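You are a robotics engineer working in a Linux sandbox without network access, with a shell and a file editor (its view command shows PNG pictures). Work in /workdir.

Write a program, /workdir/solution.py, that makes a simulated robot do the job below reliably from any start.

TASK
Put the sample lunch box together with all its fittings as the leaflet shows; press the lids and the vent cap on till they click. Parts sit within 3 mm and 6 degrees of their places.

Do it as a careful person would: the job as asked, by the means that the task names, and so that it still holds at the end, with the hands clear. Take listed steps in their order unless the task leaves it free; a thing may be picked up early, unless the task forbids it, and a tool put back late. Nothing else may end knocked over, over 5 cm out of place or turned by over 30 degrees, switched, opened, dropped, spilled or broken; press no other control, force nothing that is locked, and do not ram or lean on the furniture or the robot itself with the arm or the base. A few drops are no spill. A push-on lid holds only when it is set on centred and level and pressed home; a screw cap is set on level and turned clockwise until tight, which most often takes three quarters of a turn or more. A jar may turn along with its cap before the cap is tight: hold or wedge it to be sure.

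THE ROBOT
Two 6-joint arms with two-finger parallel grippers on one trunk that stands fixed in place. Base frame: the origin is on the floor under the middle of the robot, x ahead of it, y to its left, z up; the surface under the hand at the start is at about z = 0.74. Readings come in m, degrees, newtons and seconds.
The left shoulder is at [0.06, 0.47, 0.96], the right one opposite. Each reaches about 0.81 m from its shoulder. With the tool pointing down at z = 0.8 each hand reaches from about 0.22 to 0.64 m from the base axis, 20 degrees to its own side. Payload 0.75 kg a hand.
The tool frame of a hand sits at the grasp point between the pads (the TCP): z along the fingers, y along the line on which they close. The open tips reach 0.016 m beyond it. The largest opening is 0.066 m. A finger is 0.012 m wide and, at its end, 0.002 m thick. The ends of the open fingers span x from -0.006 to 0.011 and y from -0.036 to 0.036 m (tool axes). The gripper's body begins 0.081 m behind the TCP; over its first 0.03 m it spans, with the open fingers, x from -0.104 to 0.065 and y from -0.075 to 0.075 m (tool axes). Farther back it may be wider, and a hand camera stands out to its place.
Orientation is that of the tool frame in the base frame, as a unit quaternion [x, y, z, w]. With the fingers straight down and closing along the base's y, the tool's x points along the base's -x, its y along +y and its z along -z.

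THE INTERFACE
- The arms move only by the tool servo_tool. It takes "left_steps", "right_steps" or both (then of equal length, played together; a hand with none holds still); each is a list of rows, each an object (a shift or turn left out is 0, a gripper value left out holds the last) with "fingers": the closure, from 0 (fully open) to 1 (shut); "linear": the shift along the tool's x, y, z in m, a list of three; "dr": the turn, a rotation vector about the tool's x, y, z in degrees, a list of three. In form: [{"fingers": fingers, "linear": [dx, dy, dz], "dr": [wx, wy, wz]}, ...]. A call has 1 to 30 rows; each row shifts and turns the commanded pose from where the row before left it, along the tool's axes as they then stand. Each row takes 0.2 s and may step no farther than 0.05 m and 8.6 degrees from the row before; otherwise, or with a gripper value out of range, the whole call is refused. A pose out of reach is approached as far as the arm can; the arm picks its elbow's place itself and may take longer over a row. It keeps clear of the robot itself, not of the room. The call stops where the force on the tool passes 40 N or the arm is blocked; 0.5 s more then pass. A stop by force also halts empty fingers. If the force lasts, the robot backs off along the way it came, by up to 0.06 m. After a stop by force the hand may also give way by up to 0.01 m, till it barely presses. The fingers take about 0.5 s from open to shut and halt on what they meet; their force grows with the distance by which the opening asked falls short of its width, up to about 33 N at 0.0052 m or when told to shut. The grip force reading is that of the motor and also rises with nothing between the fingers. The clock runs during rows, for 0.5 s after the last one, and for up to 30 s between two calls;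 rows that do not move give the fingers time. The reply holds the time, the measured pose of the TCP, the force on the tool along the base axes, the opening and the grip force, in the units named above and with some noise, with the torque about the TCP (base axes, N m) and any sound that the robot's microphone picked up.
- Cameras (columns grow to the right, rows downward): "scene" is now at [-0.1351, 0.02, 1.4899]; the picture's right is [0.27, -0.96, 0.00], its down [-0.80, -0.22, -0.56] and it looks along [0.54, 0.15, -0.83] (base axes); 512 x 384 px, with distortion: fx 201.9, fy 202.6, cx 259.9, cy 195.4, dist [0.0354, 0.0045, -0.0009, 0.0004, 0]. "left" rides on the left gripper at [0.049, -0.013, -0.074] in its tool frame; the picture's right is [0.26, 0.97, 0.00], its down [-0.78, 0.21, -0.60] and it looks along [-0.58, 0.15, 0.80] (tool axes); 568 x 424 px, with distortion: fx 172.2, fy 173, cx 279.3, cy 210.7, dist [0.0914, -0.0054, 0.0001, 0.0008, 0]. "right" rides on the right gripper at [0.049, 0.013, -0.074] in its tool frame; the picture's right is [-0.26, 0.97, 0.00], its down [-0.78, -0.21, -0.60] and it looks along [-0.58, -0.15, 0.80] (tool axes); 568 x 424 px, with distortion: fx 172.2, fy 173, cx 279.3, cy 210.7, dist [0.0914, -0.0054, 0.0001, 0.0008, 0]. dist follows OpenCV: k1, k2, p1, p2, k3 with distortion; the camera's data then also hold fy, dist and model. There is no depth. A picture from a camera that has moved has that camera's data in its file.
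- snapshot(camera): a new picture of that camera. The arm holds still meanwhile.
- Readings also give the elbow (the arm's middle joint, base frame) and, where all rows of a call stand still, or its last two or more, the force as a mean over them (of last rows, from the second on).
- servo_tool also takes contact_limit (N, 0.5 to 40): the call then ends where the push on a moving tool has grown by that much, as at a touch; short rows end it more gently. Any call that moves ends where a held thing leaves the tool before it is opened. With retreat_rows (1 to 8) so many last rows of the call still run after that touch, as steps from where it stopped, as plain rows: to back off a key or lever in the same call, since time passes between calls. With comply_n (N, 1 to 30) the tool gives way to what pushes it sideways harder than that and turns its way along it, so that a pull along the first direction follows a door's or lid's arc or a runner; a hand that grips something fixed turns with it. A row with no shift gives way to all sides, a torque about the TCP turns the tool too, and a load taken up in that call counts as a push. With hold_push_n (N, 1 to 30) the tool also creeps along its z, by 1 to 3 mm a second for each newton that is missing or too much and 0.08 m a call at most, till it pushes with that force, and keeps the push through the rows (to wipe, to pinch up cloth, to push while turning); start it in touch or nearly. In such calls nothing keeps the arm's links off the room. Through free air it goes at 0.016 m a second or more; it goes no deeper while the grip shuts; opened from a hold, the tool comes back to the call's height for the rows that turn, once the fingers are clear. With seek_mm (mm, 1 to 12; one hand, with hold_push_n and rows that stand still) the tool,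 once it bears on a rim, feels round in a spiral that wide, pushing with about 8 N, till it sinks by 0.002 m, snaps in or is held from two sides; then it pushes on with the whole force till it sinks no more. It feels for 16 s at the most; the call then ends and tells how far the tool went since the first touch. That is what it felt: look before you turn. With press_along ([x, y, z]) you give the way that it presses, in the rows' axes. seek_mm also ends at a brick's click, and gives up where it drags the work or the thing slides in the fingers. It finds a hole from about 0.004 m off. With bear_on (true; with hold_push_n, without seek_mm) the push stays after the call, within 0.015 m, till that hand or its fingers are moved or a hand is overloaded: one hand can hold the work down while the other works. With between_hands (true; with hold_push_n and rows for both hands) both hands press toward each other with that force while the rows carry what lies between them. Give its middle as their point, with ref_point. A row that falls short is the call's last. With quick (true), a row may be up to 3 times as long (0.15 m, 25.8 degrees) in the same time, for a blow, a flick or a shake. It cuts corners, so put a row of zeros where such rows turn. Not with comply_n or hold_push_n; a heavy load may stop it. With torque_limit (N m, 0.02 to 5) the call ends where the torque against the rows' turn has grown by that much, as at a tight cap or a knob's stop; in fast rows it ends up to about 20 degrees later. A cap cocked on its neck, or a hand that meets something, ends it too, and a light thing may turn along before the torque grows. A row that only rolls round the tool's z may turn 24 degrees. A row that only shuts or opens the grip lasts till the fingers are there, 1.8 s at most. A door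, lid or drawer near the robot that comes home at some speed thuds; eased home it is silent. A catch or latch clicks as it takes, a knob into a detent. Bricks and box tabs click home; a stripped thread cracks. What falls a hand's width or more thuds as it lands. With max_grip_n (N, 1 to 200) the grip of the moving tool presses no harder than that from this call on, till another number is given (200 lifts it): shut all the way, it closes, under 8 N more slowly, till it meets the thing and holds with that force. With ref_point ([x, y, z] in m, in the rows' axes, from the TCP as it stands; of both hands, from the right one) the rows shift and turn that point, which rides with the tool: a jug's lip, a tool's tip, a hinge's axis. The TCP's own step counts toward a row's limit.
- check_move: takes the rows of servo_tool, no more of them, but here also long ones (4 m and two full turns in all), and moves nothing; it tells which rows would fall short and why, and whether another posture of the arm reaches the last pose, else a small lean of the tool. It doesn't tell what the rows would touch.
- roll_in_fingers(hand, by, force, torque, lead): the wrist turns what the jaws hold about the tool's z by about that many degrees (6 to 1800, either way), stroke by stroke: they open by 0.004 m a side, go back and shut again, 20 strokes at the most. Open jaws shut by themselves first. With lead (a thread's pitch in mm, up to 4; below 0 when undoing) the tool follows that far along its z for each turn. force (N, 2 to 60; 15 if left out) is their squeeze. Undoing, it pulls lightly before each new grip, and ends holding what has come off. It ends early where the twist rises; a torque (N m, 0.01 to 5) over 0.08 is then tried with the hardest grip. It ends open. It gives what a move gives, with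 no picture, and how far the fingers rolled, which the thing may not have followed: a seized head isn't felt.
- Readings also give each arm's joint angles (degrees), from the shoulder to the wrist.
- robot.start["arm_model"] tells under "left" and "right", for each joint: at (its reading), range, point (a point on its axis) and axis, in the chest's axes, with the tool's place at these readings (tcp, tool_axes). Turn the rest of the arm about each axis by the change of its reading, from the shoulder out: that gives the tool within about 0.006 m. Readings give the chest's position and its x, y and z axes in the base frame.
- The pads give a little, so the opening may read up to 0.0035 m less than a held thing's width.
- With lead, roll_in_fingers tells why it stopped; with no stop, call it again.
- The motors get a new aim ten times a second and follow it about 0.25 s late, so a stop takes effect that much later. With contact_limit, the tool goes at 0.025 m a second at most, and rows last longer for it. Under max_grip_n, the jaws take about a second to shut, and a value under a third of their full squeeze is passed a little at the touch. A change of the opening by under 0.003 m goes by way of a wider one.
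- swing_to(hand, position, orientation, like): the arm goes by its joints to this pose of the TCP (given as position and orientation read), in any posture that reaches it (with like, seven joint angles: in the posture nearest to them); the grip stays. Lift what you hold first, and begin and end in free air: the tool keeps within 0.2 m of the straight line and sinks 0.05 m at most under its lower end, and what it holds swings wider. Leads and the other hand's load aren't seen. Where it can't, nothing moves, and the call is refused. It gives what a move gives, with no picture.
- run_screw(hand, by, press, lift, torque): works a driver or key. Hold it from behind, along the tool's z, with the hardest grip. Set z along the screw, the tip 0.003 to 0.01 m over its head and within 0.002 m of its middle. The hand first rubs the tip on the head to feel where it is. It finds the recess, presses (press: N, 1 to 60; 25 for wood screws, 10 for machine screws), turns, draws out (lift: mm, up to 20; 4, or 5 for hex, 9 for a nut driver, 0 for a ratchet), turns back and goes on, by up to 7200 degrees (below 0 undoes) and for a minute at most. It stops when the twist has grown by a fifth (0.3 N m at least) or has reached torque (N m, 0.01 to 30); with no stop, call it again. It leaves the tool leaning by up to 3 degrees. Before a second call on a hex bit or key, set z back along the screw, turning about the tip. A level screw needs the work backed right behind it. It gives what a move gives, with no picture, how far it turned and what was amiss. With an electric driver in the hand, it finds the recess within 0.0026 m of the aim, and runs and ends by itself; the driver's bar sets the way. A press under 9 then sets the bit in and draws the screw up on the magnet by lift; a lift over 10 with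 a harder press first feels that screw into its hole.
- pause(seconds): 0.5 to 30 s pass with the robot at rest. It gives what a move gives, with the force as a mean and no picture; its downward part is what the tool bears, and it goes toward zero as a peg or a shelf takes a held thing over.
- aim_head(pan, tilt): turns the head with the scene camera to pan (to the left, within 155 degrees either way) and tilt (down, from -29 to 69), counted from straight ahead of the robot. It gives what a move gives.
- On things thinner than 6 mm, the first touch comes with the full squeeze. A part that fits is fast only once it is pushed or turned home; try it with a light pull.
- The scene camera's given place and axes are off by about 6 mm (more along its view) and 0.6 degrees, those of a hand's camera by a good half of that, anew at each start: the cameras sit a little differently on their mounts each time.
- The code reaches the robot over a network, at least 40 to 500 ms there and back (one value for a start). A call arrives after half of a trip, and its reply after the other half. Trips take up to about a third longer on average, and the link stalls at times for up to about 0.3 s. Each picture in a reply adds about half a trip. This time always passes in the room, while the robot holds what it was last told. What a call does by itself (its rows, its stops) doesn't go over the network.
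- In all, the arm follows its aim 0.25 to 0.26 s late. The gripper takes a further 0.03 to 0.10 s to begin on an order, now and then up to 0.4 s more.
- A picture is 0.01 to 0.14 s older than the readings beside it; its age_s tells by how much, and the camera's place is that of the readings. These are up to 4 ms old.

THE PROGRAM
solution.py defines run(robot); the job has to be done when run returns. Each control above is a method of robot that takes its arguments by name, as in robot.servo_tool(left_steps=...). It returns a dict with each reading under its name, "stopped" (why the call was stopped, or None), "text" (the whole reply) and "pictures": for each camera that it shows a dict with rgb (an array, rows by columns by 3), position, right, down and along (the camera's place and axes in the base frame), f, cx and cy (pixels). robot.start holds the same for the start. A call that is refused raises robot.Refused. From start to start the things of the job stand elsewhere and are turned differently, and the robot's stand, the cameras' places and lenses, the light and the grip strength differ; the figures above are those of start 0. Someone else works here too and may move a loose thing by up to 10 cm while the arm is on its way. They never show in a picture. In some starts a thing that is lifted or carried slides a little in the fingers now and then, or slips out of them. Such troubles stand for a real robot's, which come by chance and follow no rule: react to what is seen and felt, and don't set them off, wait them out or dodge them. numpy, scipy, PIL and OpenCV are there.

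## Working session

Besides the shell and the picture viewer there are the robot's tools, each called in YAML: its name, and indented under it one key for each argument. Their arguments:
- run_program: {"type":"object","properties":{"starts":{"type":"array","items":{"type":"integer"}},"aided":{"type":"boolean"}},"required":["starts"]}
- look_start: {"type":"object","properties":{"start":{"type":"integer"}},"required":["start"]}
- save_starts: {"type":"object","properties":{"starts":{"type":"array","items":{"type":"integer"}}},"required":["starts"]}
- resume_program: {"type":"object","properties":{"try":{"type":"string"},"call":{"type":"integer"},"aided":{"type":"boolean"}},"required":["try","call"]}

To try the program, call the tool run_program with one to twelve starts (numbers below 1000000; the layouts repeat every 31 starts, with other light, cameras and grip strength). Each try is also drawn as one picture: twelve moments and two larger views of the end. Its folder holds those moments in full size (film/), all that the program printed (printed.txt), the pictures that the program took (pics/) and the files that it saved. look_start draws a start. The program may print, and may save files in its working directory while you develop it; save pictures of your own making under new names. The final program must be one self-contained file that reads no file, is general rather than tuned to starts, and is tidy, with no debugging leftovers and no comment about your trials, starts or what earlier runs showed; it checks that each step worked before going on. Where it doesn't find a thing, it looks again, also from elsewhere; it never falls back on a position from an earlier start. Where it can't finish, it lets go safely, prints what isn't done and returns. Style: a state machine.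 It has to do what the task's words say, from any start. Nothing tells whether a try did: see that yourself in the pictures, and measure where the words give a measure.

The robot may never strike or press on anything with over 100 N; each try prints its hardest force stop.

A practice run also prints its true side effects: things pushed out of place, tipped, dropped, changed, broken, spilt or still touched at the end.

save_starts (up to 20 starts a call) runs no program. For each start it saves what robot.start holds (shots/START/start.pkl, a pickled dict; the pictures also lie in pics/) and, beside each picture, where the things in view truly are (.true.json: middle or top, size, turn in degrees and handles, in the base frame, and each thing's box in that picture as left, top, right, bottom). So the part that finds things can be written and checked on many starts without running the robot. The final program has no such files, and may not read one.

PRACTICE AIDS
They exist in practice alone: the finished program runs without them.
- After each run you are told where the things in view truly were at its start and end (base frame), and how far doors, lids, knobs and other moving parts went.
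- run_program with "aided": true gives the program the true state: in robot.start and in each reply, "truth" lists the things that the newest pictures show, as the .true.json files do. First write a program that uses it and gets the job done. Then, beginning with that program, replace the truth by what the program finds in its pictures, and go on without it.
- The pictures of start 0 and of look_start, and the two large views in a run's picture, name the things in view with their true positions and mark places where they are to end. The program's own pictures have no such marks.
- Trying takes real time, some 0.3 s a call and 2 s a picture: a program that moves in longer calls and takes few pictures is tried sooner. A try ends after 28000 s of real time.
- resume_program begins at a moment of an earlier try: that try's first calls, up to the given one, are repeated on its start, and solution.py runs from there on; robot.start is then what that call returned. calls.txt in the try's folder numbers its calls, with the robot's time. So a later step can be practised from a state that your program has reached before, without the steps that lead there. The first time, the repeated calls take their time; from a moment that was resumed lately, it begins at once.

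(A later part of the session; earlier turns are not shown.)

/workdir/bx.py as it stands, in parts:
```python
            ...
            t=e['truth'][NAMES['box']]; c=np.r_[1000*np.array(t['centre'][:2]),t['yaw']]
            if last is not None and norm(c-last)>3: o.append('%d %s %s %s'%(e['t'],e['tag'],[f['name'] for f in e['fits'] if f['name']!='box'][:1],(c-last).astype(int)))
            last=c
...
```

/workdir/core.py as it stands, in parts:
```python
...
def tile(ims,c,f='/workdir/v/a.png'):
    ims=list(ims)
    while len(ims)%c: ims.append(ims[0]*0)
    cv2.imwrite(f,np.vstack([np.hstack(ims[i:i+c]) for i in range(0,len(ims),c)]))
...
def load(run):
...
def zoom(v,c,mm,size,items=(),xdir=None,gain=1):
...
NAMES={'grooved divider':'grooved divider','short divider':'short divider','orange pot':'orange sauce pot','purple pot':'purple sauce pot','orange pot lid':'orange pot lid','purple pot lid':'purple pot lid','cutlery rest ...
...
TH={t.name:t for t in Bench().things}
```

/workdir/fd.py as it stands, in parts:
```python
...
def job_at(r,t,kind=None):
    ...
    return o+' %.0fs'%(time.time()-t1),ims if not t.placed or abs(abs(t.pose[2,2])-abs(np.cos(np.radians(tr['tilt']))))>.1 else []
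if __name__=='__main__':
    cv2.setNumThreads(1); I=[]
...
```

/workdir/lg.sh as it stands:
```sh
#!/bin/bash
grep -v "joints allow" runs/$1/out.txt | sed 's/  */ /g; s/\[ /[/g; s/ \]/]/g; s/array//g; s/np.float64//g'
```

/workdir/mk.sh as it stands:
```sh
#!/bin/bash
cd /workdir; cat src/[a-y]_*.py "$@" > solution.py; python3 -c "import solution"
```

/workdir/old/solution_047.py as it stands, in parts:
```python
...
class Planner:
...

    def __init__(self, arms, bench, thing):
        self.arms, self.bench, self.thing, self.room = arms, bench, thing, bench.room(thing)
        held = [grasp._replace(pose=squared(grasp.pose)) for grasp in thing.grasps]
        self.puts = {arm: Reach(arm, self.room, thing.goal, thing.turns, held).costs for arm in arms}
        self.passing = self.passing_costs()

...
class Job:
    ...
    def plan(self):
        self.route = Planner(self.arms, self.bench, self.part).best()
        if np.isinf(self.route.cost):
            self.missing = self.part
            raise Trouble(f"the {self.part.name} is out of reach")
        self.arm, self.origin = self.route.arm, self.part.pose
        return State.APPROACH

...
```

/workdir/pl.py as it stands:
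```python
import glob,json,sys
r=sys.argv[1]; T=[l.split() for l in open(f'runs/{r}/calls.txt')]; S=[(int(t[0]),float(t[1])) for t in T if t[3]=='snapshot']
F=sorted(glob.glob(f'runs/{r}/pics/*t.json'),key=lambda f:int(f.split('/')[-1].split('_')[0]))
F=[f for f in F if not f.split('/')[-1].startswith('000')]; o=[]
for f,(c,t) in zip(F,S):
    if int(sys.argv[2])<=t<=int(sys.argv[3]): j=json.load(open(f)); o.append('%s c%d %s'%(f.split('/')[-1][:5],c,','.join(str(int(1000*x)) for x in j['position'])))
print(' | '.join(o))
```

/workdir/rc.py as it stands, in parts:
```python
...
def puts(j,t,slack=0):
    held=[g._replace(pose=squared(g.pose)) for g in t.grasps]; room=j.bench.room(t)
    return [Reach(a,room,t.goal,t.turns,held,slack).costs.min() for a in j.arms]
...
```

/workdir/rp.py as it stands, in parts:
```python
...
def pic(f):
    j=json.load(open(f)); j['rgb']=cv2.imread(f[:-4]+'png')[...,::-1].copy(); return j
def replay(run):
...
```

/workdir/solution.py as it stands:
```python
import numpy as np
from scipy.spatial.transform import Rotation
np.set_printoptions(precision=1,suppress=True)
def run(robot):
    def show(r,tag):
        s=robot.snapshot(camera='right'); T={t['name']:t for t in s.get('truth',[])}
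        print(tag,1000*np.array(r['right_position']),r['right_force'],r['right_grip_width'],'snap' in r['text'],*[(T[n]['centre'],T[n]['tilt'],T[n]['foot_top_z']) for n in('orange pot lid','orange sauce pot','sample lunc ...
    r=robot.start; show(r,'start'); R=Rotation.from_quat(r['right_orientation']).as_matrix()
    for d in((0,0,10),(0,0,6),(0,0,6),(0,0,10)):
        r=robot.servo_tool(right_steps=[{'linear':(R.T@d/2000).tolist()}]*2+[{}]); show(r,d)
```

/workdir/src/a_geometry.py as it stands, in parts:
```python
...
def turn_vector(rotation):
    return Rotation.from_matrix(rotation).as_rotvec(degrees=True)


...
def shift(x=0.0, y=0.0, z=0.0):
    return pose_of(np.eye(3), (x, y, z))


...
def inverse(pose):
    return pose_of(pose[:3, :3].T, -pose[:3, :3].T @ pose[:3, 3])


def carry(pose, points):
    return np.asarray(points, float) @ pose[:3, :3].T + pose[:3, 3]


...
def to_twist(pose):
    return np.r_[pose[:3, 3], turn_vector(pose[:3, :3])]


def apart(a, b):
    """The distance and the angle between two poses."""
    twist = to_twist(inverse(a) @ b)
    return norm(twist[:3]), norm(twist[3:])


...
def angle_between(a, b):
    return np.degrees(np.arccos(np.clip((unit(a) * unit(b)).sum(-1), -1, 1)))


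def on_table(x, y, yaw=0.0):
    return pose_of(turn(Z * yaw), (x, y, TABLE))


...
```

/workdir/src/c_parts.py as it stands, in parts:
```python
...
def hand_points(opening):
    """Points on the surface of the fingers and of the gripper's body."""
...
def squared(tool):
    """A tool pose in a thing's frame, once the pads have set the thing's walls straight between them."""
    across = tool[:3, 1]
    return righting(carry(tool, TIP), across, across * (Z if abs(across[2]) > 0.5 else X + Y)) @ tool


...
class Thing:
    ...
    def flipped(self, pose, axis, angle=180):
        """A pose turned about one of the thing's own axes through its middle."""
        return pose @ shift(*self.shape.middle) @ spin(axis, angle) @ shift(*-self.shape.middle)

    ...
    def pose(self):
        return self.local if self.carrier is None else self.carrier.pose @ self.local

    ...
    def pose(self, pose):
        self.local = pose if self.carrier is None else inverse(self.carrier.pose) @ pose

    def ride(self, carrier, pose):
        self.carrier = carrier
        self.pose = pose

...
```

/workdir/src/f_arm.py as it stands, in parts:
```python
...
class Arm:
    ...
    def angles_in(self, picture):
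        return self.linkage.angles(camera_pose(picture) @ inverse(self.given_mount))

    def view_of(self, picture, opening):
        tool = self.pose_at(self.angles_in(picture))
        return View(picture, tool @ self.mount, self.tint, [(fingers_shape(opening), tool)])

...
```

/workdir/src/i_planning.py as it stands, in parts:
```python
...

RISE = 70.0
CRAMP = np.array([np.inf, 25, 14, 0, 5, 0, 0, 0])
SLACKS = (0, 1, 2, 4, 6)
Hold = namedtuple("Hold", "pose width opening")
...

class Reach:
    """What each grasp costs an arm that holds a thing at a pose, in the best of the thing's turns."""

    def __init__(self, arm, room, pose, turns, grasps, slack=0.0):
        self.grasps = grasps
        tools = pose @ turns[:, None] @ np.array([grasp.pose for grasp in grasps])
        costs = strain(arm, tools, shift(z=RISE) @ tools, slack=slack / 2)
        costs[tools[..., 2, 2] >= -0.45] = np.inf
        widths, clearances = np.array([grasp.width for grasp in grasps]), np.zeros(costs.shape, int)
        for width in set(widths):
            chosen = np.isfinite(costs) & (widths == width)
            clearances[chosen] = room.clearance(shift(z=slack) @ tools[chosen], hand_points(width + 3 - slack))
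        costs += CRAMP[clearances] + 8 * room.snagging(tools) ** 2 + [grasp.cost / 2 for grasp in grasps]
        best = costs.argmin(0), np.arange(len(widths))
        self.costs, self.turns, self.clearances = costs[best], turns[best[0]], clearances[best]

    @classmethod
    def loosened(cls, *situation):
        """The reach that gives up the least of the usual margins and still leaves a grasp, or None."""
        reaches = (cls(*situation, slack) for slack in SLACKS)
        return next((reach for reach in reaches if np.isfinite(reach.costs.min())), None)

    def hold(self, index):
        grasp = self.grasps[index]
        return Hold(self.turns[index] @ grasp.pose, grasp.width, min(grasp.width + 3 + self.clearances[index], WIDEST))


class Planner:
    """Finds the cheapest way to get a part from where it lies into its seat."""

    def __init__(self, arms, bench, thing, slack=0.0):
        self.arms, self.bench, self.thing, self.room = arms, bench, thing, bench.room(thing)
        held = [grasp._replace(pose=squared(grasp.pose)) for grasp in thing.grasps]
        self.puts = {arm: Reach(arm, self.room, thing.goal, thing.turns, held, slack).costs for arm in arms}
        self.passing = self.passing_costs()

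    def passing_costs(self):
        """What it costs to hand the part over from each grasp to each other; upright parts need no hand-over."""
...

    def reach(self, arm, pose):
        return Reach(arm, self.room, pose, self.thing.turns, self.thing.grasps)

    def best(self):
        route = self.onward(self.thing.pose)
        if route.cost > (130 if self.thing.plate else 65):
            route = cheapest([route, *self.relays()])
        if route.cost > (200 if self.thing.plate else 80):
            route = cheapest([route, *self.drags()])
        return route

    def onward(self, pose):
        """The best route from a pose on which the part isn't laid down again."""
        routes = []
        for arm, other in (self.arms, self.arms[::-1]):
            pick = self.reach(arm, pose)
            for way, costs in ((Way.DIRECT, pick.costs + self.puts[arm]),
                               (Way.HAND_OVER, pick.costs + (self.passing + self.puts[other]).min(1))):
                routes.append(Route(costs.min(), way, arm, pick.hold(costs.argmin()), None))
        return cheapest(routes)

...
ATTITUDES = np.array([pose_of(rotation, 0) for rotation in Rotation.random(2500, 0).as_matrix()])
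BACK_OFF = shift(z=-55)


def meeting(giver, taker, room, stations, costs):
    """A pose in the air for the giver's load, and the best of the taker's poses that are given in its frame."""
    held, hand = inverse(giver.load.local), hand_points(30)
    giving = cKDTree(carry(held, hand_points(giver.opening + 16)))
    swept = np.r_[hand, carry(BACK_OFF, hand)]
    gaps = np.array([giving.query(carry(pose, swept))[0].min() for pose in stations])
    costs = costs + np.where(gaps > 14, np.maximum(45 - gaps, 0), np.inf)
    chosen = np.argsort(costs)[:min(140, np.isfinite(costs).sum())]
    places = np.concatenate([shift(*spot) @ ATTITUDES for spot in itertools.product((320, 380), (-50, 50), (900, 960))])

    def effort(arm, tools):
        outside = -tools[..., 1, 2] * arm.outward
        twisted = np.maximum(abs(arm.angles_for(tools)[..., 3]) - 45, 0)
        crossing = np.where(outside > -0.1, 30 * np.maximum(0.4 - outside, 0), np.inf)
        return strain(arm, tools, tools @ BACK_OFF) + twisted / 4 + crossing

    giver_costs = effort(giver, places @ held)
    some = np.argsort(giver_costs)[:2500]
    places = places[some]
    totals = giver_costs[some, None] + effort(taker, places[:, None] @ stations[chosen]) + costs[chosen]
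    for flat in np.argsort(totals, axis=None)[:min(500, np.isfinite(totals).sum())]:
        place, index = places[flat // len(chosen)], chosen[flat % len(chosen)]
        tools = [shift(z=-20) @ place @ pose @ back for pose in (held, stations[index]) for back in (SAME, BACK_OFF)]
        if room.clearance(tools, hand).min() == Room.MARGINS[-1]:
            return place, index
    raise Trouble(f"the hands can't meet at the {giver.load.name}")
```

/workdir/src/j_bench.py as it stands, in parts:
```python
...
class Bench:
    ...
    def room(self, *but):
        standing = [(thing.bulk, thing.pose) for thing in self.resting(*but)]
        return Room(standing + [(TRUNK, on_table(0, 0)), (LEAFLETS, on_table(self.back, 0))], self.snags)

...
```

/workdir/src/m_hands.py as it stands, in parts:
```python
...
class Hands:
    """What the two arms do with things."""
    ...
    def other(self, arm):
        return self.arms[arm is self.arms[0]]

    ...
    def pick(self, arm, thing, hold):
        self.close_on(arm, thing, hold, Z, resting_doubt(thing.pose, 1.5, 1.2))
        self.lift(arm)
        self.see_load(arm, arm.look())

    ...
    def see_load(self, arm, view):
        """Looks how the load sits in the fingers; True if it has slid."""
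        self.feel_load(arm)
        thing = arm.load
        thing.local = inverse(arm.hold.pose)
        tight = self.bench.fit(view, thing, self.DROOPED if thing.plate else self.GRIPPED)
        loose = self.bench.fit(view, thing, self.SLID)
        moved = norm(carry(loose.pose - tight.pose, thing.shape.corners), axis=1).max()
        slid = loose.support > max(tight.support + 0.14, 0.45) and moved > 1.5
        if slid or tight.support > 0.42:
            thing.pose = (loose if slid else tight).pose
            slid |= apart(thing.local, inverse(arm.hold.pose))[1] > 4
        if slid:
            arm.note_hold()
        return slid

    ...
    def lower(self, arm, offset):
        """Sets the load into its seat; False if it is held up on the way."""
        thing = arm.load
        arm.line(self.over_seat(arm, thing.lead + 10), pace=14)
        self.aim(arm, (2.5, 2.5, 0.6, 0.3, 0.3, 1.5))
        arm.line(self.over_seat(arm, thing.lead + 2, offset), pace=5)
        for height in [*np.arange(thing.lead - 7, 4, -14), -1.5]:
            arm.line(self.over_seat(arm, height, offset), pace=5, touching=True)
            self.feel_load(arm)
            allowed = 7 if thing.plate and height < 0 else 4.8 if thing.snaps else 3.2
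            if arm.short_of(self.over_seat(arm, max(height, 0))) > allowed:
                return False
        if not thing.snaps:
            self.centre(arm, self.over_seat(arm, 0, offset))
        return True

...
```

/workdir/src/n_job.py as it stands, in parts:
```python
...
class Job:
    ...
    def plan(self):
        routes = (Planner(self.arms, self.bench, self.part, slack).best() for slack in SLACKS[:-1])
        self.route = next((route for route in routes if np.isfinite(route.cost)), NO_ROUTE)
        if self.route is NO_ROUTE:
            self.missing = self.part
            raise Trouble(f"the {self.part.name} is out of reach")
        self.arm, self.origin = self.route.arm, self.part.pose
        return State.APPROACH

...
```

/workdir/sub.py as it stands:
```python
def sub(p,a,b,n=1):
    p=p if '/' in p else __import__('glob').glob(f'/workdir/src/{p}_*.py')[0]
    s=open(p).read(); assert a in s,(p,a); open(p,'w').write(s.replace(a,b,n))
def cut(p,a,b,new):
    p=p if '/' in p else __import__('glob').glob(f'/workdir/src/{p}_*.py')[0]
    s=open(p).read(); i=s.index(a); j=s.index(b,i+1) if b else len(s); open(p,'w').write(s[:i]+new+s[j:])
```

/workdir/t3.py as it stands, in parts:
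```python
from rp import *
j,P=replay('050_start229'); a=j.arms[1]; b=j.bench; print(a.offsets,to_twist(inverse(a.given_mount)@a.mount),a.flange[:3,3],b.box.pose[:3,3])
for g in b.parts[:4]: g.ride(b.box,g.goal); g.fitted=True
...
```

```bash
cd /workdir && ./mk.sh; sed -n '/^class Matcher/,$p' src/d_vision.py; grep -n "def fit" -A16 src/j_bench.py
```

```text
class Matcher:
    """Fits a shape's pose to the edges in one view."""

    def __init__(self, view, shape, others=()):
        self.view, self.shape = view, shape
        self.others = others
        self.colour = COLOURS[shape.colour]

    def visible(self, pose):
        """The outline's points that show, with their pixels, outward normals and kinds."""
        view, eye = self.view, self.view.pose[:3, 3]
        outline = self.shape.outline(carry(inverse(pose), eye), pose[2, :3])
        points = carry(pose, outline.points)
        pixels = view.pixels(points)
        along = view.pixels(points + 0.1 * outline.tangents @ pose[:3, :3].T) - pixels
        inward = view.pixels(points + 0.1 * outline.inward @ pose[:3, :3].T) - pixels
        normals = unit(along[:, ::-1] * (1, -1))
        normals *= -np.sign((normals * inward).sum(1, keepdims=True))
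        keep = view.shows(pixels)
        for shape, place in self.others:
            for reach in (-1.5, 1.5):
                beside = points[keep] + reach * outline.inward[keep] @ pose[:3, :3].T
                depth = shape.depth(eye, beside, place)
                alike = shape.colour == self.shape.colour and outline.kinds[keep] != BRIGHT_EDGE
                keep[keep] = np.where(alike, np.isinf(depth), depth >= 1)
        keep = np.flatnonzero(keep)
        cells = np.c_[pixels[keep] // 2.5, normals[keep].round()]
        keep = keep[np.unique(cells, axis=0, return_index=True)[1]]
        return outline.points[keep], pixels[keep], normals[keep], outline.kinds[keep]

    def edge_offsets(self, pixels, normals, kinds, reach):
        """How far along each normal the picture's edge lies, and how clear it is (0 to 1)."""
        steps = np.arange(-reach - 2, reach + 2.1, 0.5)
        sideways = normals[:, ::-1] * (1, -1)
        line = pixels[:, None] + steps[:, None] * normals[:, None]
        profile = np.mean([sample(self.view.rgb, line + k * sideways[:, None], cv2.INTER_CUBIC)
                           for k in (-1.5, -0.5, 0.5, 1.5)], axis=0)
        slope = 2 * gaussian_filter1d(profile, 1.3, axis=1, order=1)
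        foreign = 2 * gaussian_filter1d(off_colour(profile, self.colour), 1.5, axis=1, order=1)
        vivid = off_colour(np.ones(3, np.float32), self.colour)
        bright = -slope.mean(2) / 0.07
        warming = gaussian_filter1d(slope[..., 0] - 0.89 * slope[..., 2], 1.5, axis=1)
        pale = np.max([bright, norm(slope, axis=2) / 0.17, np.tanh(warming / 0.022)], axis=0)
        fading = -slope @ unit(self.colour - self.colour.mean())
        coloured = np.maximum(foreign / (0.02 + 0.1 * vivid), 0.6 * np.tanh(fading / (0.02 + 0.1 * vivid)))
        response = np.choose(kinds[:, None], [coloured, bright, -0.7 * bright, pale, np.maximum(coloured, bright)])
        peaks = np.zeros_like(response)
        middle = response[:, 1:-1]
        peaks[:, 1:-1] = np.where((middle >= response[:, :-2]) & (middle > response[:, 2:]), middle.clip(0), 0)
        peaks *= abs(steps) <= reach
        best = (peaks * np.exp(-(steps / reach) ** 2)).argmax(1).clip(1, len(steps) - 2)
        rows = np.arange(len(pixels))
        before, at, after = (response[rows, best + k] for k in (-1, 0, 1))
        offsets = steps[best] + 0.5 * np.clip(0.5 * (before - after) / (before - 2 * at + after - 1e-9), -1, 1)
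        return offsets, np.clip(1.5 * peaks[rows, best] - 0.3, 0, 1)

    def jacobian(self, pose, points, normals):
        seen = inverse(self.view.pose) @ pose
        base = self.view.project(carry(seen, points))
        moved = [self.view.project(carry(seen @ from_twist(0.01 * step), points)) for step in np.eye(6)]
        return np.stack([((pixels - base) * normals).sum(1) / 0.01 for pixels in moved], 1)

    def search(self, guess, covariance, tries=4):
        """Likely poses within the covariance, by a random search from coarse to fine."""
        points, pixels, normals, kinds = self.visible(guess)
        if len(points) < 8:
            return []
        jacobian = self.jacobian(guess, points, normals)
        doubt = np.sqrt(np.median(((jacobian @ covariance) * jacobian).sum(1)))
        random = np.random.default_rng(0)
        chosen = random.permutation(len(points))[:140]
        low = np.maximum(pixels.min(0) - 4 * doubt - 10, 0).astype(int)
        high = np.minimum(pixels.max(0) + 4 * doubt + 10, self.view.size).astype(int)
        points, normals, kinds = points[chosen], normals[chosen], kinds[chosen]
        window = np.s_[low[1]:high[1], low[0]:high[0]]
        rgb = cv2.GaussianBlur(self.view.rgb[window], (0, 0), 0.7)
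        vivid = off_colour(unit(np.ones(3)), self.colour)
        foreign = np.minimum(off_colour(rgb, self.colour) / (norm(rgb, axis=2) + 0.05) / max(vivid, 0.1), 1)
        layers = np.dstack([foreign, 2.5 * np.log(rgb.mean(2) + 0.2)]).astype(np.float32)
        clear = 1.0 - self.view.masked[window].astype(np.float32)
        seen, root = inverse(self.view.pose) @ guess, np.linalg.cholesky(covariance)
        draws = random.normal(size=(1200, 6)) * 1.2
        for blur in np.geomspace(np.clip(0.6 * doubt, 1.2, 7), 0.9, 5):
            weight = cv2.GaussianBlur(clear, (0, 0), blur)[..., None] + 1e-3
            soft = cv2.GaussianBlur(layers * clear[..., None], (0, 0), blur) / weight
            slopes = np.stack([cv2.Sobel(soft, -1, 1, 0), cv2.Sobel(soft, -1, 0, 1)], -1) * (np.hypot(blur, 1) / 8)
            slopes *= clear[..., None, None] / (norm(slopes, axis=-1, keepdims=True) + 0.12)
            slopes[[0, -1]] = slopes[:, [0, -1]] = 0
            twists = draws @ root.T
            turned = points @ Rotation.from_rotvec(twists[:, 3:], degrees=True).as_matrix().transpose(0, 2, 1)
            spots = self.view.project(carry(seen, turned + twists[:, None, :3])).round().astype(int)
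            spots = np.clip(spots - low, 0, high - low - 1)
            hue, light = (slopes[spots[..., 1], spots[..., 0]] * normals[:, None]).sum(-1).transpose(2, 0, 1)
            pale = np.max([0.8 * hue, -light, 0.5 * light], axis=0)
            rise = np.choose(kinds, [hue, -light, light, pale, np.maximum(hue, -light)])
            best = draws[np.argsort(0.003 * (draws ** 2).sum(1) - rise.clip(-0.1).mean(1))[:30]]
            draws = np.r_[best, best[random.integers(0, 30, 450)]
                          + random.multivariate_normal(np.zeros(6), 0.4 * np.cov(best.T), 450)]
        return [guess @ from_twist(root @ draw) for draw in best[:5 * tries:5]]

    def refine(self, pose, guess, covariance, reaches=(3.5, 2.5, 1.5)):
        """The pose near `pose` that best suits both the edges and the guess."""
        stiffness = np.linalg.inv(covariance)
        for reach in reaches:
            points, pixels, normals, kinds = self.visible(pose)
            if len(points) < 8:
                return Fit(guess, 0.0, 0, covariance)
            offsets, clearness = self.edge_offsets(pixels, normals, kinds, reach)
            jacobian, strayed = self.jacobian(pose, points, normals), to_twist(inverse(guess) @ pose)
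            trust = clearness * np.where(kinds == BRIGHT_EDGE, 0.6, 1) / (0.3 + 0.003 * len(points))
            step = np.zeros(6)
            for scale in np.geomspace(reach, max(0.2 * reach, 0.45), 6):
                weights = trust / (1 + ((offsets - jacobian @ step) / scale) ** 2) ** 2
                information = jacobian.T @ (jacobian * weights[:, None]) + stiffness
                step = np.linalg.solve(information, jacobian.T @ (weights * offsets) - stiffness @ strayed)
            pose = pose @ from_twist(step)
        agreement = np.minimum(2 * clearness, 1) * np.exp(-0.5 * ((offsets - jacobian @ step) / 0.7) ** 2)
        return Fit(pose, agreement.mean(), len(points), np.linalg.inv(information))

    def fit(self, guess, covariance, tries=1, enough=0.66):
        """The best fit within the covariance; further tries begin elsewhere in it, till the support is enough."""
        stiffness, fits = np.linalg.inv(covariance), []

        def merit(fit):
            strayed = to_twist(inverse(guess) @ fit.pose)
            return fit.support * min(2 * fit.count / (fits[0].count + 1), 1) - 0.004 * strayed @ stiffness @ strayed

        twists = np.random.default_rng(0).multivariate_normal(np.zeros(6), 1.5 * covariance, tries)
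        for index, twist in enumerate(twists):
            start, width = (guess @ from_twist(twist), 0.4) if index else (guess, 1)
            poses = [start] + self.search(start, width * covariance, 2)
            fits += [self.refine(pose, guess, covariance) for pose in poses]
            if max(map(merit, fits)) > enough:
                break
        return max(fits, key=merit)
48:    def fit(self, view, thing, doubt):
49-        guess = thing.pose
50-        if thing.carrier is None:
51-            guess = thing.levelled(guess, TABLE + self.floor(thing, guess)[cells_of(thing.middle)])
52-        pivot = thing.carrier.pose @ shift(*TIP) if isinstance(thing.carrier, Arm) else shift(*thing.middle)
53-        frame = adjoint(inverse(guess) @ pivot)
54-        return self.matcher(view, thing).fit(guess, frame @ spread(*doubt) @ frame.T)
55-
56-    def refit(self, view, thing, doubt):
57-        """Corrects a thing's pose if a picture shows it there; after false alarms a fainter outline will do."""
58-        fit = self.fit(view, thing, doubt)
59-        if fit.support < 0.42 * 0.8 ** self.false_alarms.count(thing) or fit.count < 12:
60-            return False
61-        thing.pose = fit.pose
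62-        return True
63-
64-    def ends_agree(self, view, thing):
```

```bash
cd /workdir && cat > t4.py <<'E'
from rp import *
j,P=replay('050_start229'); a=j.arms[1]; b=j.bench
for g in b.parts[:4]: g.ride(b.box,g.goal); g.fitted=True
s=b.parts[4]; pot=b.parts[2]; ims=[]; a.opening=39.6
for n0,N in((283,(280,283,286,295)),(371,(368,371,374,383)),(457,(454,457,460))):
  for k,n in enumerate((n0,)+N):
    p=pic(P[n]); a.angles=a.angles_in(p); v=a.view_of(p,39.6)
    if k==0:
        for _ in range(2): b.box.pose=b.fit(v,b.box,(6,6,.6,.3,.3,2)).pose
        s.carrier=a; a.load=s; s.local=inverse(a.pose)@shift(z=70)@s.goal
        gr=squared(min(((t@x.pose) for x in s.grasps for t in s.turns),key=lambda x:apart(inverse(x),s.local)[1])); print('hand vs nominal',to_twist(inverse(gr)@inverse(s.local))); continue
    s.local=inverse(gr); F=[b.fit(v,s,d) for d in(Hands.GRIPPED,Hands.SLID)]
    print(n,*['%.2f/%d %s %s'%(f.support,f.count,carry(inverse(a.pose)@f.pose-s.local,s.shape.middle),turn_vector((inverse(a.pose)@f.pose@gr)[:3,:3])) for f in F])
    if n in(368,371,457,283): ims+=[zoom(v,s.middle,56,(330,330),[(s.shape,f.pose)],gain=1.3) for f in F]
tile(ims,4)
E
python3 t4.py | sed 's/  */ /g; s/\[ /[/g; s/ \]/]/g'
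```

```text
hand vs nominal [1.9 2.1 1.4 -0.1 1.3 -0.]
280 0.73/71 [0.8 -0. -0.9] [0.1 -0.9 -0.] 0.73/70 [0.9 -0. -1.1] [0.1 -1.2 -0.]
283 0.47/63 [-0. -0.1 -0.2] [0.1 -0.2 -0.] 0.70/45 [0.2 -0.1 1.4] [0.1 -6.5 -0.]
286 0.54/54 [0.6 -0.1 -0.5] [0.1 -1.1 -0.] 0.64/56 [0.1 -0. -0.1] [0. -2.8 -0.]
295 0.46/56 [1. -0. -0.1] [0. -0.5 -0.] 0.75/50 [0.1 -0.1 -0.2] [0. -4.5 -0.]
hand vs nominal [-0.3 3.4 -3.1 -0.3 0.5 -0.2]
368 0.67/61 [-1.2 0.1 -0.1] [-0. -0.5 0.] 0.69/61 [-1.3 0. 0.3] [0. -1.9 0.]
371 0.52/61 [-1.1 -0.1 -0.1] [0. -0.2 -0.] 0.71/46 [-2.2 -0. 2.7] [0. -5.3 -0.]
374 0.57/52 [-0.9 0. 0.] [-0. 0.2 0.] 0.67/51 [-2.3 -0.1 1.8] [-0. -3.4 0.]
383 0.61/53 [-0.8 0.1 0.] [-0.1 0.3 0.] 0.68/52 [-2.5 -0.1 2.1] [-0. -3.9 0.]
hand vs nominal [1.7 -0.5 -0.4 -0.1 0.3 0.4]
454 0.67/59 [-1.1 0. 0.1] [0. -0.3 0.] 0.68/59 [-1.2 -0. 0.5] [0.1 -1.4 0.]
457 0.51/58 [-0.8 -0.1 -0.] [0.1 -0.1 -0.] 0.52/58 [-0.9 -0.1 0.2] [0.1 -0.5 -0.]
460 0.64/50 [-0.8 -0. -0.1] [0.1 0.1 -0.] 0.68/50 [-1.5 -0. 0.5] [0.1 -2.3 -0.]
```

View /workdir/v/a.png

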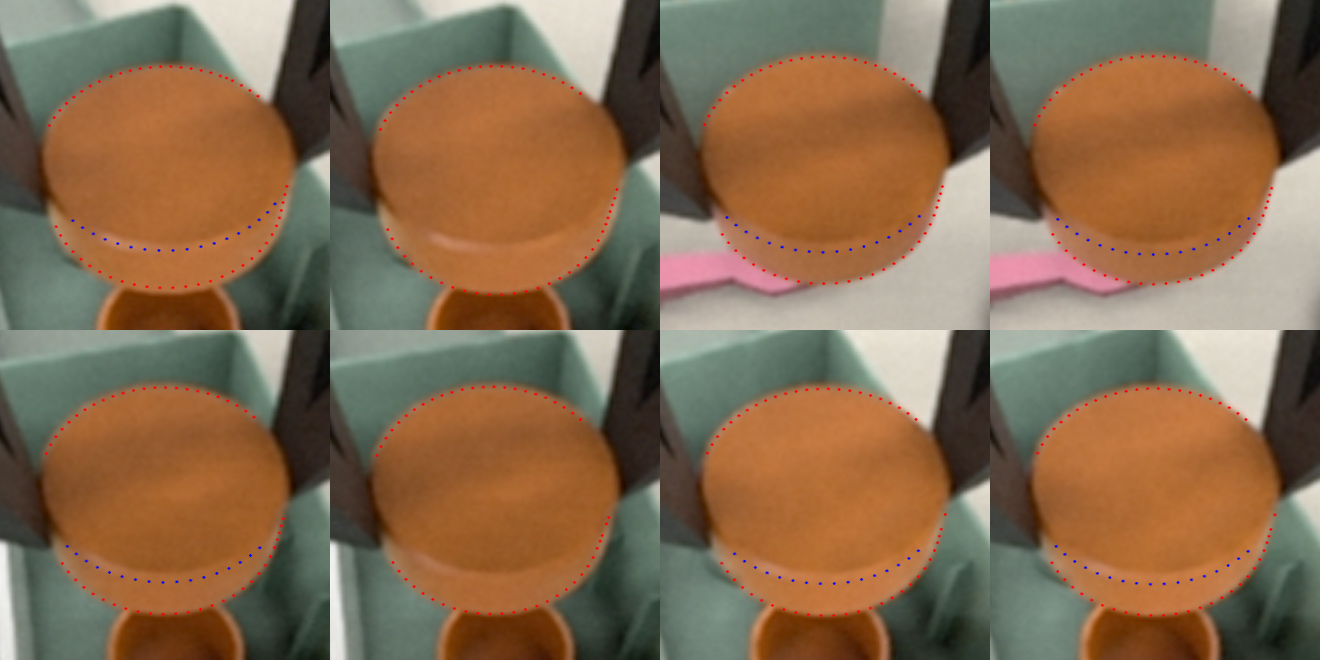

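```bash
cd /workdir && cat > t5.py <<'E'
from core import *
n=0
for f in sorted(glob.glob('runs/0[34]*/log.pkl')):
    D=pickle.load(open(f,'rb'))
    for i,e in enumerate(D['log']):
        F=e['fits']
        if len(F)<2 or F[0]['name']!=F[1]['name'] or abs(F[0]['guess']-F[1]['guess']).max()>1e-6 or e['opening']>60: continue
        t,l=F[:2]; th=TH[t['name']]; n+=1
        moved=norm(carry(l['pose']-t['pose'],th.shape.corners),axis=1).max()
        if l['support']>max(t['support']+.14,.45) and moved>1.5:
            tr=e['truth'].get(NAMES[th.name]); a=[angle_between(x['pose'][:3,2],Z) for x in(t,l)]; a=[min(x,180-x) for x in a+[tr['tilt']]]
            gain=(l['support']*l['count']-t['support']*t['count'])/l['count']
            print(f[6:8]+f[14:-8],i,e['tag'][:5],th.name[:3]+th.name[-4:],'%.2f/%d %.2f/%d gain %.2f mv %.0f tilt %.0f %.0f true %.0f'%(t['support'],t['count'],l['support'],l['count'],gain,moved,*a),'' if NAMES[th.name] in e['fresh'] else 'stale') if gain<.2 or th.round else None
print(n)
E
python3 t5.py
```

```text
34128 155 bring box lid 0.64/272 0.79/275 gain 0.15 mv 4 tilt 1 1 true 1 
34145 120 bring forfork 0.70/98 0.85/95 gain 0.13 mv 6 tilt 0 2 true 3 
34145 140 pick ven cap 0.35/28 0.75/28 gain 0.40 mv 4 tilt 0 1 true 0 
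34146 50 lower ora lid 0.73/53 0.93/53 gain 0.20 mv 4 tilt 2 1 true 1 
36147 44 pick pur pot 0.59/58 0.89/50 gain 0.21 mv 11 tilt 0 1 true 0 
36147 62 pick ora lid 0.70/47 0.90/48 gain 0.22 mv 4 tilt 1 8 true 1 
36147 63 hand_ ora lid 0.66/48 0.94/47 gain 0.27 mv 4 tilt 63 70 true 70 
36147 155 pick ven cap 0.35/28 0.53/28 gain 0.19 mv 3 tilt 1 3 true 1 
36148 51 bring ora lid 0.58/65 0.77/45 gain -0.07 mv 2 tilt 1 1 true 1 
36149 47 bring ora lid 0.54/62 0.74/47 gain 0.03 mv 4 tilt 0 5 true 1 
36149 66 lower pur lid 0.31/52 0.48/52 gain 0.16 mv 4 tilt 0 1 true 5 
36149 231 bring ven cap 0.76/26 0.92/27 gain 0.19 mv 3 tilt 0 4 true 1 
36150 174 pick ven cap 0.71/30 0.90/31 gain 0.22 mv 2 tilt 0 6 true 0 
36152 41 lower ora pot 0.55/74 0.77/76 gain 0.23 mv 3 tilt 1 3 true 4 
36152 235 pick ven cap 0.46/18 0.76/23 gain 0.40 mv 4 tilt 88 83 true 89 
36153 164 pick ven cap 0.43/14 0.74/13 gain 0.27 mv 2 tilt 0 4 true 89 
36153 175 bring ven cap 0.66/26 0.98/18 gain 0.02 mv 2 tilt 0 6 true 4 
36154 62 pick ora pot 0.70/39 0.89/38 gain 0.17 mv 5 tilt 0 8 true 0 
36154 130 bring cutrest 0.77/328 0.94/332 gain 0.18 mv 2 tilt 1 1 true 1 
40176 52 lay_d shoider 0.78/73 0.92/72 gain 0.13 mv 8 tilt 8 14 true 17 
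44191 126 lower forfork 0.61/109 0.77/107 gain 0.15 mv 8 tilt 1 3 true 1 
44194 72 bring ora lid 0.42/55 0.64/54 gain 0.21 mv 2 tilt 1 1 true 1 
44194 85 bring pur lid 0.53/43 0.69/39 gain 0.11 mv 4 tilt 1 3 true 1 
44194 92 bring pur lid 0.44/41 0.62/45 gain 0.21 mv 6 tilt 0 2 true 1 
44198 74 bring pur pot 0.69/77 0.87/77 gain 0.17 mv 2 tilt 1 3 true 4 
44198 129 lower spopoon 0.54/85 0.68/91 gain 0.18 mv 7 tilt 1 4 true 6 
46204 67 bring ora lid 0.64/66 0.84/49 gain -0.02 mv 3 tilt 1 4 true 2 
46207 129 pick ven cap 0.50/31 0.79/29 gain 0.26 mv 3 tilt 1 2 true 1 
46210 124 lower forfork 0.57/122 0.71/122 gain 0.14 mv 8 tilt 1 5 true 3 
46210 125 lower forfork 0.69/124 0.87/124 gain 0.18 mv 7 tilt 1 2 true 2 
48221 85 bring ora lid 0.66/71 0.88/53 gain -0.02 mv 5 tilt 0 6 true 0 
49221 92 lower pur lid 0.17/50 0.49/48 gain 0.31 mv 5 tilt 1 8 true 7 
1588
```

```bash
cd /workdir && python3 - <<'E'
from sub import *
sub('i','''    def __init__(self, arms, bench, thing, slack=0.0):''','''    def __init__(self, arms, bench, thing):''')
sub('i','''        self.puts = {arm: Reach(arm, self.room, thing.goal, thing.turns, held, slack).costs for arm in arms}
''','''        for slack in SLACKS:
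            self.puts = {arm: Reach(arm, self.room, thing.goal, thing.turns, held, slack).costs for arm in arms}
            if np.isfinite([*self.puts.values()]).any():
                break
''')
sub('n','''        routes = (Planner(self.arms, self.bench, self.part, slack).best() for slack in SLACKS[:-1])
        self.route = next((route for route in routes if np.isfinite(route.cost)), NO_ROUTE)
        if self.route is NO_ROUTE:
''','''        self.route = Planner(self.arms, self.bench, self.part).best()
        if np.isinf(self.route.cost):
''')
sub('m','''        slid = loose.support > max(tight.support + 0.14, 0.45) and moved > 1.5
''','''        rival = tight.support * np.clip(tight.count / (loose.count + 3), 1, 1.5)
        slid = loose.support > max(rival + 0.14, 0.45) and moved > 1.5
''')
sub('m','''np.arange(thing.lead - 7, 4, -14)''','''np.arange(thing.lead - 7, 4, -19)''')
sub('m','''allowed = 7 if thing.plate and height < 0 else''','''allowed = 7.5 if thing.plate and height < 10 else''')
E
./mk.sh; python3 pl.py 050_start227 150 900; ./lg.sh 049_start221 | awk '/RESULT grooved/{exit} {print}' | grep -v "fit#\|line\|grip" | sed -n '/INSPECT/,$p' | cut -c1-140
```

```text
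090_l c72 257,250,836 | 095_l c76 338,361,847 | 099_l c79 347,260,903 | 101_l c81 346,263,848 | 108_l c87 347,264,899 | 111_l c90 391,84,955 | 115_r c93 223,-79,1052 | 122_l c99 285,78,899 | 129_l c106 251,186,939 | 133_l c109 256,1,941 | 137_l c112 221,139,852 | 140_l c115 221,26,842 | 144_l c118 285,84,898 | 146_l c120 286,81,849 | 152_l c126 286,81,898 | 156_l c129 367,109,961 | 159_r c132 189,-46,1056 | 166_l c138 285,79,899 | 173_l c145 252,187,940 | 176_l c148 257,2,941 | 180_l c151 220,137,852 | 183_l c154 221,27,843 | 187_l c157 286,81,900 | 189_l c159 286,79,850 | 195_l c165 287,80,901 | 198_l c168 368,110,962 | 202_r c171 191,-45,1054 | 208_l c177 286,79,898 | 216_l c184 251,185,941 | 219_l c187 255,1,941 | 223_l c190 221,138,852 | 226_l c193 232,29,848 | 230_l c196 286,88,900 | 232_l c198 284,84,850 | 238_l c204 285,82,898 | 241_l c207 366,109,961 | 244_r c210 189,-46,1053 | 251_l c216 285,80,897 | 258_l c223 251,187,940 | 261_l c226 256,2,941 | 265_l c229 221,137,853 | 268_l c232 220,28,841 | 272_l c235 284,81,899 | 274_l c237 286,80,847 | 280_l c243 286,79,898 | 283_l c246 368,110,961 | 286_r c249 191,-46,1053 | 293_l c255 286,79,900 | 300_l c262 251,186,939 | 303_l c265 255,2,941 | 307_l c268 221,24,843 | 310_l c271 221,135,853 | 313_l c274 206,81,899 | 315_l c276 205,79,849 | 322_l c282 206,80,899 | 325_l c285 351,142,876 | 328_r c288 190,-46,1053 | 333_l c293 305,124,1026 | 338_r c297 431,-98,1063 | 340_r c299 431,-79,1049 | 349_r c308 433,-57,1025 | 353_r c312 329,16,909 | 356_r c315 330,16,881 | 368_r c326 328,18,909 | 373_l c331 258,239,934 | 375_l c333 254,240,885 | 381_l c339 254,241,933
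118 INSPECT
171 find#21 grooved divider [126. 123. 119. 119.] err [-7.7 2.3 4.3] up [0. 0.8 0.6] tilt 59
171 PLAN grooved divider
171 route DRAG left 897.76 open 0 at [-45. -5.5 14.6] tilt 0.00 [393.1 181.3]
171 APPROACH
200 DRAG
213 SEARCH grooved divider
222 find#24 grooved divider [188. 188. 173. 167.] err [-3. 1.7 1.] up [-0. -1. -0.] tilt 90
222 INSPECT
252 find#26 grooved divider [157. 143. 143. 139.] err [-3.3 1.8 0.6] up [0. -1. -0.] tilt 90
252 PLAN grooved divider
252 route RELAY left 105.94 open 45 at [-40. -1.9 17.5] tilt 35.17 [337.5 -180.]
252 APPROACH
279 PICK
291 LAY_DOWN
308 CHOOSE
308 INSPECT
327 find#32 grooved divider [164. 164. 149. 140.] err [0.8 3.6 0.8] up [-0. -1. -0.] tilt 90
327 PLAN grooved divider
327 route HAND_OVER right 66.54 open 45 at [40. 0. 17.5] tilt 2.37
327 APPROACH
352 PICK
366 HAND_OVER
377 RECOVER !! the hands can't meet at the grooved divider
379 LAY_DOWN
398 CHOOSE
398 SEARCH grooved divider
407 find#40 grooved divider [187. 183. 171. 169.] err [0. 3.2 1.6] up [-0. -1. 0.] tilt 90
407 INSPECT
437 find#42 grooved divider [163. 162. 147. 137.] err [0.8 2.7 1.] up [0. -1. -0.] tilt 90
437 PLAN grooved divider
437 route HAND_OVER right 66.54 open 45 at [40. 0. 17.5] tilt 2.42
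437 APPROACH
468 PICK
480 HAND_OVER
522 BRING
533 LOWER
548 RELEASE
552 CHECK
```

```bash
cd /workdir && cat > t6.py <<'E'
from fd import *
def stations_of(j,giver):
    taker,thing=j.hands.other(giver),giver.load
    put=Reach.loosened(taker,j.bench.room(),thing.goal,thing.turns,thing.grasps); usable=np.flatnonzero(np.isfinite(put.costs))
    holds=[h._replace(pose=t@h.pose) for h in map(put.hold,usable) for t in thing.turns]
    return taker,np.array([h.pose for h in holds]),np.repeat(put.costs[usable],len(thing.turns))
def desc(p): return 'x%d t%d s%d'%(round(carry(p,TIP)[0]),round(np.degrees(np.arcsin(p[0,2]))),round(p[1,1]+p[2,1]))
if __name__=='__main__':
    j,t0=job_at('049_start221',378,'recover'); giver=j.arm; thing=giver.load; held=inverse(thing.local); print(giver.side,desc(held),held[:3],giver.opening)
    taker,S,C=stations_of(j,giver); hand=hand_points(30)
    giving=cKDTree(carry(held,hand_points(giver.opening+16))); swept=np.r_[hand,carry(BACK_OFF,hand)]
    gaps=np.array([giving.query(carry(p,swept))[0].min() for p in S]); print(len(S),(gaps>14).sum())
    print([desc(p)+' g%d'%g for p,g in zip(S,gaps) if g>14])
    try: print(meeting(giver,taker,j.bench.room(),S,C))
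    except Trouble as e: print(e)
E
time python3 t6.py
```

```text
right x-41 t-1 s-1 [[  1.   -0.   -0.  -43.5]
 [  0.   -0.    1.   -9. ]
 [ -0.   -1.   -0.   17.5]] 33.8
64 0
[]
the hands can't meet at the grooved divider
real	0m2.575s
user	0m2.684s
sys	0m0.076s
```

```bash
cd /workdir && sed -i 's/if g>14\])/if g>2])/' t6.py && cat >> t6.py <<'E'
    print(sorted(set(desc(p)[:-3] for p in S)))
    P=Planner(j.arms,j.bench,thing)
    for a in j.arms: print(a.side,[(desc(g.pose),int(c)) for g,c in zip(thing.grasps,P.puts[a]) if np.isfinite(c) and abs(carry(g.pose,TIP)[0])>35])
E
python3 t6.py; grep -n "def hand_points" -B22 -A16 src/*.py | cut -d- -f3- | cut -c1-160
```

```text
right x-41 t-1 s-1 [[  1.   -0.   -0.  -43.5]
 [  0.   -0.    1.   -9. ]
 [ -0.   -1.   -0.   17.5]] 33.8
64 0
['x17 t45 s1 g2', 'x17 t35 s1 g2', 'x17 t30 s1 g2', 'x17 t25 s1 g2', 'x17 t20 s1 g5', 'x17 t15 s1 g9', 'x17 t15 s-1 g6', 'x17 t20 s-1 g2', 'x28 t45 s1 g2', 'x28 t35 s1 g2', 'x28 t30 s1 g3', 'x28 t25 s1 g4', 'x28 t20 s1 g5', 'x28 t20 s-1 g5', 'x28 t25 s-1 g3', 'x28 t35 s-1 g2', 'x28 t40 s-1 g2', 'x40 t35 s1 g2', 'x40 t30 s1 g4', 'x40 t25 s1 g5', 'x40 t20 s-1 g5', 'x40 t25 s-1 g2', 'x40 t35 s-1 g2', 'x40 t40 s-1 g2', 'x40 t50 s-1 g2']
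the hands can't meet at the grooved divider
['x-17 t10', 'x-17 t10 ', 'x-17 t15', 'x-17 t15 ', 'x-17 t20', 'x-17 t20 ', 'x-17 t25', 'x-17 t25 ', 'x-17 t30', 'x-17 t30 ', 'x-17 t35', 'x-17 t5 ', 'x-28 t10', 'x-28 t10 ', 'x-28 t15', 'x-28 t15 ', 'x-28 t20', 'x-28 t20 ', 'x-28 t25', 'x-28 t5', 'x-28 t5 ', 'x-40 t0', 'x-40 t0 ', 'x-40 t10', 'x-40 t5', 'x17 t15', 'x17 t15 ', 'x17 t20', 'x17 t20 ', 'x17 t25', 'x17 t25 ', 'x17 t30', 'x17 t30 ', 'x17 t35', 'x17 t35 ', 'x17 t40', 'x17 t40 ', 'x17 t45', 'x17 t45 ', 'x17 t50', 'x17 t50 ', 'x28 t20', 'x28 t20 ', 'x28 t25', 'x28 t25 ', 'x28 t30', 'x28 t30 ', 'x28 t35', 'x28 t35 ', 'x28 t40', 'x28 t40 ', 'x28 t45', 'x28 t45 ', 'x28 t50 ', 'x40 t20 ', 'x40 t25', 'x40 t25 ', 'x40 t30', 'x40 t30 ', 'x40 t35', 'x40 t35 ', 'x40 t40 ', 'x40 t45 ', 'x40 t50 ']
left [('x-40 t10 s1', 17), ('x-40 t5 s1', 9), ('x-40 t0 s1', 13), ('x-40 t0 s-1', 21), ('x40 t35 s1', 6), ('x40 t30 s1', 6), ('x40 t25 s1', 7), ('x40 t20 s-1', 11), ('x40 t25 s-1', 6), ('x40 t30 s-1', 5), ('x40 t35 s-1', 6), ('x40 t40 s-1', 6), ('x40 t45 s-1', 7), ('x40 t50 s-1', 8)]
right []
# The spans in x, y and z of the gripper's rail, its camera, the housing opposite and the wrist.
BODY = [((-24, 23), (-80, 80), (-100, -73)), ((23, 68), (-27, 27), (-95, -70)),
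        ((-112, -30), (-25, 25), (-138, -93)), ((-45, 45), (-45, 45), (-170, -130))]


def finger_sections(side, opening):
    return np.array([[(x, side * (opening / 2 + out), z) for x, out in
                      ((back, inner), (front, inner), (front, outer), (back, outer))]
                     for z, back, front, inner, outer in FINGER])


def fingers_shape(opening):
    solids, edges = [], []
    for side in (-1, 1):
        sections = finger_sections(side, opening)
        solids += [Solid(np.concatenate(sections[:2])), Solid(np.concatenate(sections[1:]))]
        edges += [edge(sections[0, 0], sections[3, 0], -side * Y, -X, 2.5)[1:-1],
                  edge(sections[0, 2], sections[1, 2], side * Y, X, 1.5)[1:-5],
                  edge(sections[0, 0], sections[0, 1], -side * Y, Z, 1.5)[1:-1]]
    return Shape("black", solids, edges)


src/c_parts.py:31:def hand_points(opening):
    """Points on the surface of the fingers and of the gripper's body."""
    points = []
    for side in (-1, 1):
        sections = finger_sections(side, opening)
        rims = np.concatenate([np.linspace(a, b, count, endpoint=False)
                               for a, b, count in zip(sections, sections[1:], (9, 3, 3, 2))])
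        points.append(np.linspace(rims, np.roll(rims, -1, 1), 3, endpoint=False).reshape(-1, 3))
    for spans in BODY:
        grid = np.array(list(itertools.product(*(np.linspace(a, b, (b - a) // 12 + 2) for a, b in spans))))
        points.append(grid[np.isclose(grid[..., None], spans).sum((1, 2)) >= 2])
    return np.concatenate(points)


Grasp = namedtuple("Grasp", "pose width cost")
```

```bash
cd /workdir && cp -r src old/src_055 && python3 - <<'E'
from sub import *
sub('i','''class Reach:
''','''def hand_gaps(held, width, stations):
    """How near one hand comes, on its way to each of some poses, to the other, which holds a thing of a width."""
    hand, giving = hand_points(30), cKDTree(carry(held, hand_points(width + 16)))
    swept = np.r_[hand, carry(BACK_OFF, hand)]
    return np.array([giving.query(carry(pose, swept), distance_upper_bound=45)[0].min() for pose in stations])


class Reach:
''')
sub('i','''BACK_OFF = shift(z=-55)
''','')
sub('i','''RISE = 70.0
''','''RISE = 70.0
BACK_OFF = shift(z=-55)
''')
sub('i','''    giving = cKDTree(carry(held, hand_points(giver.opening + 16)))
    swept = np.r_[hand, carry(BACK_OFF, hand)]
    gaps = np.array([giving.query(carry(pose, swept))[0].min() for pose in stations])
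''','''    gaps = hand_gaps(held, giver.opening, stations)
''')
sub('i','''        self.passing = self.passing_costs()
''','''        self.passing, self.vetted = self.passing_costs(), set()
''')
sub('i','''    def reach(self, arm, pose):''','''    def handing_costs(self, picks, taker):
        """The costs of picks that end in a hand-over; at the cheapest, the hands are seen to keep clear of each other."""
        grasps = self.thing.grasps
        while True:
            costs = picks + (self.passing + self.puts[taker]).min(1)
            best = costs.argmin()
            if np.isinf(costs[best]) or (best, taker) in self.vetted:
                return costs
            self.vetted.add((best, taker))
            partners = np.flatnonzero(np.isfinite(self.passing[best] + self.puts[taker]))
            stations = [turned @ grasps[index].pose for index in partners for turned in self.thing.turns[::3]]
            gaps = hand_gaps(*grasps[best][:2], stations).reshape(len(partners), -1).max(1)
            self.passing[best, partners[gaps < 17]] += 40

    def reach(self, arm, pose):''')
sub('i','''pick.costs + (self.passing + self.puts[other]).min(1))):''','''self.handing_costs(pick.costs, other))):''')
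E
cat > t7.py <<'E'
from t6 import *
from rp import replay
new=Planner.handing_costs; old=lambda s,p,t:p+(s.passing+s.puts[t]).min(1)
def test(j,tag):
    t=j.part; o=tag; last=None
    for f in(old,new):
        Planner.handing_costs=f; t0=time.time(); r=Planner(j.arms,j.bench,t).best(); d='%s %s %s'%(r.way.name[:4],r.arm.side[0],desc(r.hold.pose)); o+=' | %s %.0f %.0fs'%(d,r.cost,time.time()-t0)
        if r.way is Way.HAND_OVER and d!=last:
            pose=t.pose; a=r.arm; a.load=t; a.opening=r.hold.width-1.3; t.carrier=a
            for flip in(SAME,t.flipped(SAME,Y)):
                t.local=inverse(squared(r.hold.pose))@flip; taker,S,C=stations_of(j,a); g=hand_gaps(inverse(t.local),a.opening,S).max()
                try: meeting(a,taker,j.bench.room(),S,C); o+=' ok%.0f'%g
                except Trouble: o+=' FAIL%.0f'%g
            a.load=None; t.ride(None,pose)
        last=d
    return o
def one(c):
    if c[0]==227:
        j,P=replay('050_start227'); t=j.part=j.bench.grooved; lie=[l for l in t.lies if l[2,1]<-.5][0]
        t.pose=on_table(340,105,c[1])@shift(*-carry(lie,t.shape.middle)[:2])@lie; return test(j,'227 %d'%c[1])
    j,t0=job_at(c[0],c[1]+.6,'plan'); return test(j,c[0][1:3]+c[0][9:]+' %d'%c[1])
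if __name__=='__main__':
    replay('050_start227'); C=[(227,a) for a in(0,180)]
    for f in sorted(glob.glob('runs/04*/out.txt')):
        p=None
        for l in open(f):
            if ' PLAN ' in l: p=l.split()
            if 'route HAND_OVER' in l and p[2]=='grooved': C.append((f.split('/')[1],int(p[0])))
    print(len(C))
    with mp.Pool(2) as p:
        for o in p.imap(one,C): print(o,flush=True)
E
time timeout 500 python3 t7.py
```

```text
22
227 0 | RELA l x17 t15 s-1 102 1s | RELA l x17 t15 s-1 102 1s
227 180 | RELA l x-17 t-15 s1 102 1s | RELA l x-17 t-15 s1 102 1s
40169 256 | HAND l x40 t-15 s-1 74 0s okinf ok16 | HAND l x40 t-15 s-1 74 0s
40176 254 | HAND r x40 t-25 s1 71 0s okinf okinf | HAND r x40 t-25 s1 71 0s
40189 183 | HAND l x40 t-5 s1 83 0s okinf FAIL5 | HAND l x40 t-5 s1 83 0s
42201 161 | HAND l x40 t0 s1 63 0s okinf ok30 | HAND l x40 t0 s1 63 0s
43191 172 | HAND l x-40 t5 s-1 70 0s ok23 okinf | HAND l x-40 t10 s-1 70 0s ok30 okinf
43194 193 | HAND l x40 t5 s-1 63 0s okinf ok29 | HAND l x40 t5 s-1 63 0s
43198 183 | HAND l x40 t15 s-1 81 0s ok35 FAIL5 | HAND l x40 t15 s-1 81 0s
44191 169 | HAND l x-40 t5 s-1 70 0s ok23 okinf | HAND l x-40 t10 s-1 70 0s ok30 okinf
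44194 193 | HAND l x40 t5 s-1 63 0s okinf ok29 | HAND l x40 t5 s-1 63 0s
44198 180 | HAND l x40 t15 s-1 81 0s ok35 FAIL5 | HAND l x40 t15 s-1 81 0s
44198 271 | HAND l x40 t15 s-1 82 0s ok35 FAIL5 | HAND l x40 t15 s-1 82 0s
44201 164 | HAND l x40 t0 s1 63 0s okinf ok30 | HAND l x40 t0 s1 63 0s
46204 319 | HAND r x40 t0 s-1 63 0s okinf ok36 | HAND r x40 t0 s-1 63 0s
46207 309 | HAND r x40 t-20 s1 69 0s okinf okinf | HAND r x40 t-20 s1 69 0s
46210 166 | RELA l x-40 t5 s-1 93 1s | RELA l x-40 t5 s-1 93 1s
46210 317 | HAND r x40 t0 s-1 63 0s okinf ok15 | HAND r x40 t0 s-1 63 0s
48221 345 | HAND r x40 t0 s1 67 0s okinf FAIL11 | HAND r x40 t0 s1 67 0s
48221 465 | HAND r x40 t0 s1 67 0s okinf FAIL11 | HAND r x40 t0 s1 67 0s
49221 327 | HAND r x40 t0 s1 67 0s okinf FAIL11 | HAND r x40 t0 s1 67 0s
49221 437 | HAND r x40 t0 s1 67 0s okinf FAIL11 | HAND r x40 t0 s1 67 0s
real	1m5.600s
user	1m28.129s
sys	0m2.476s
```

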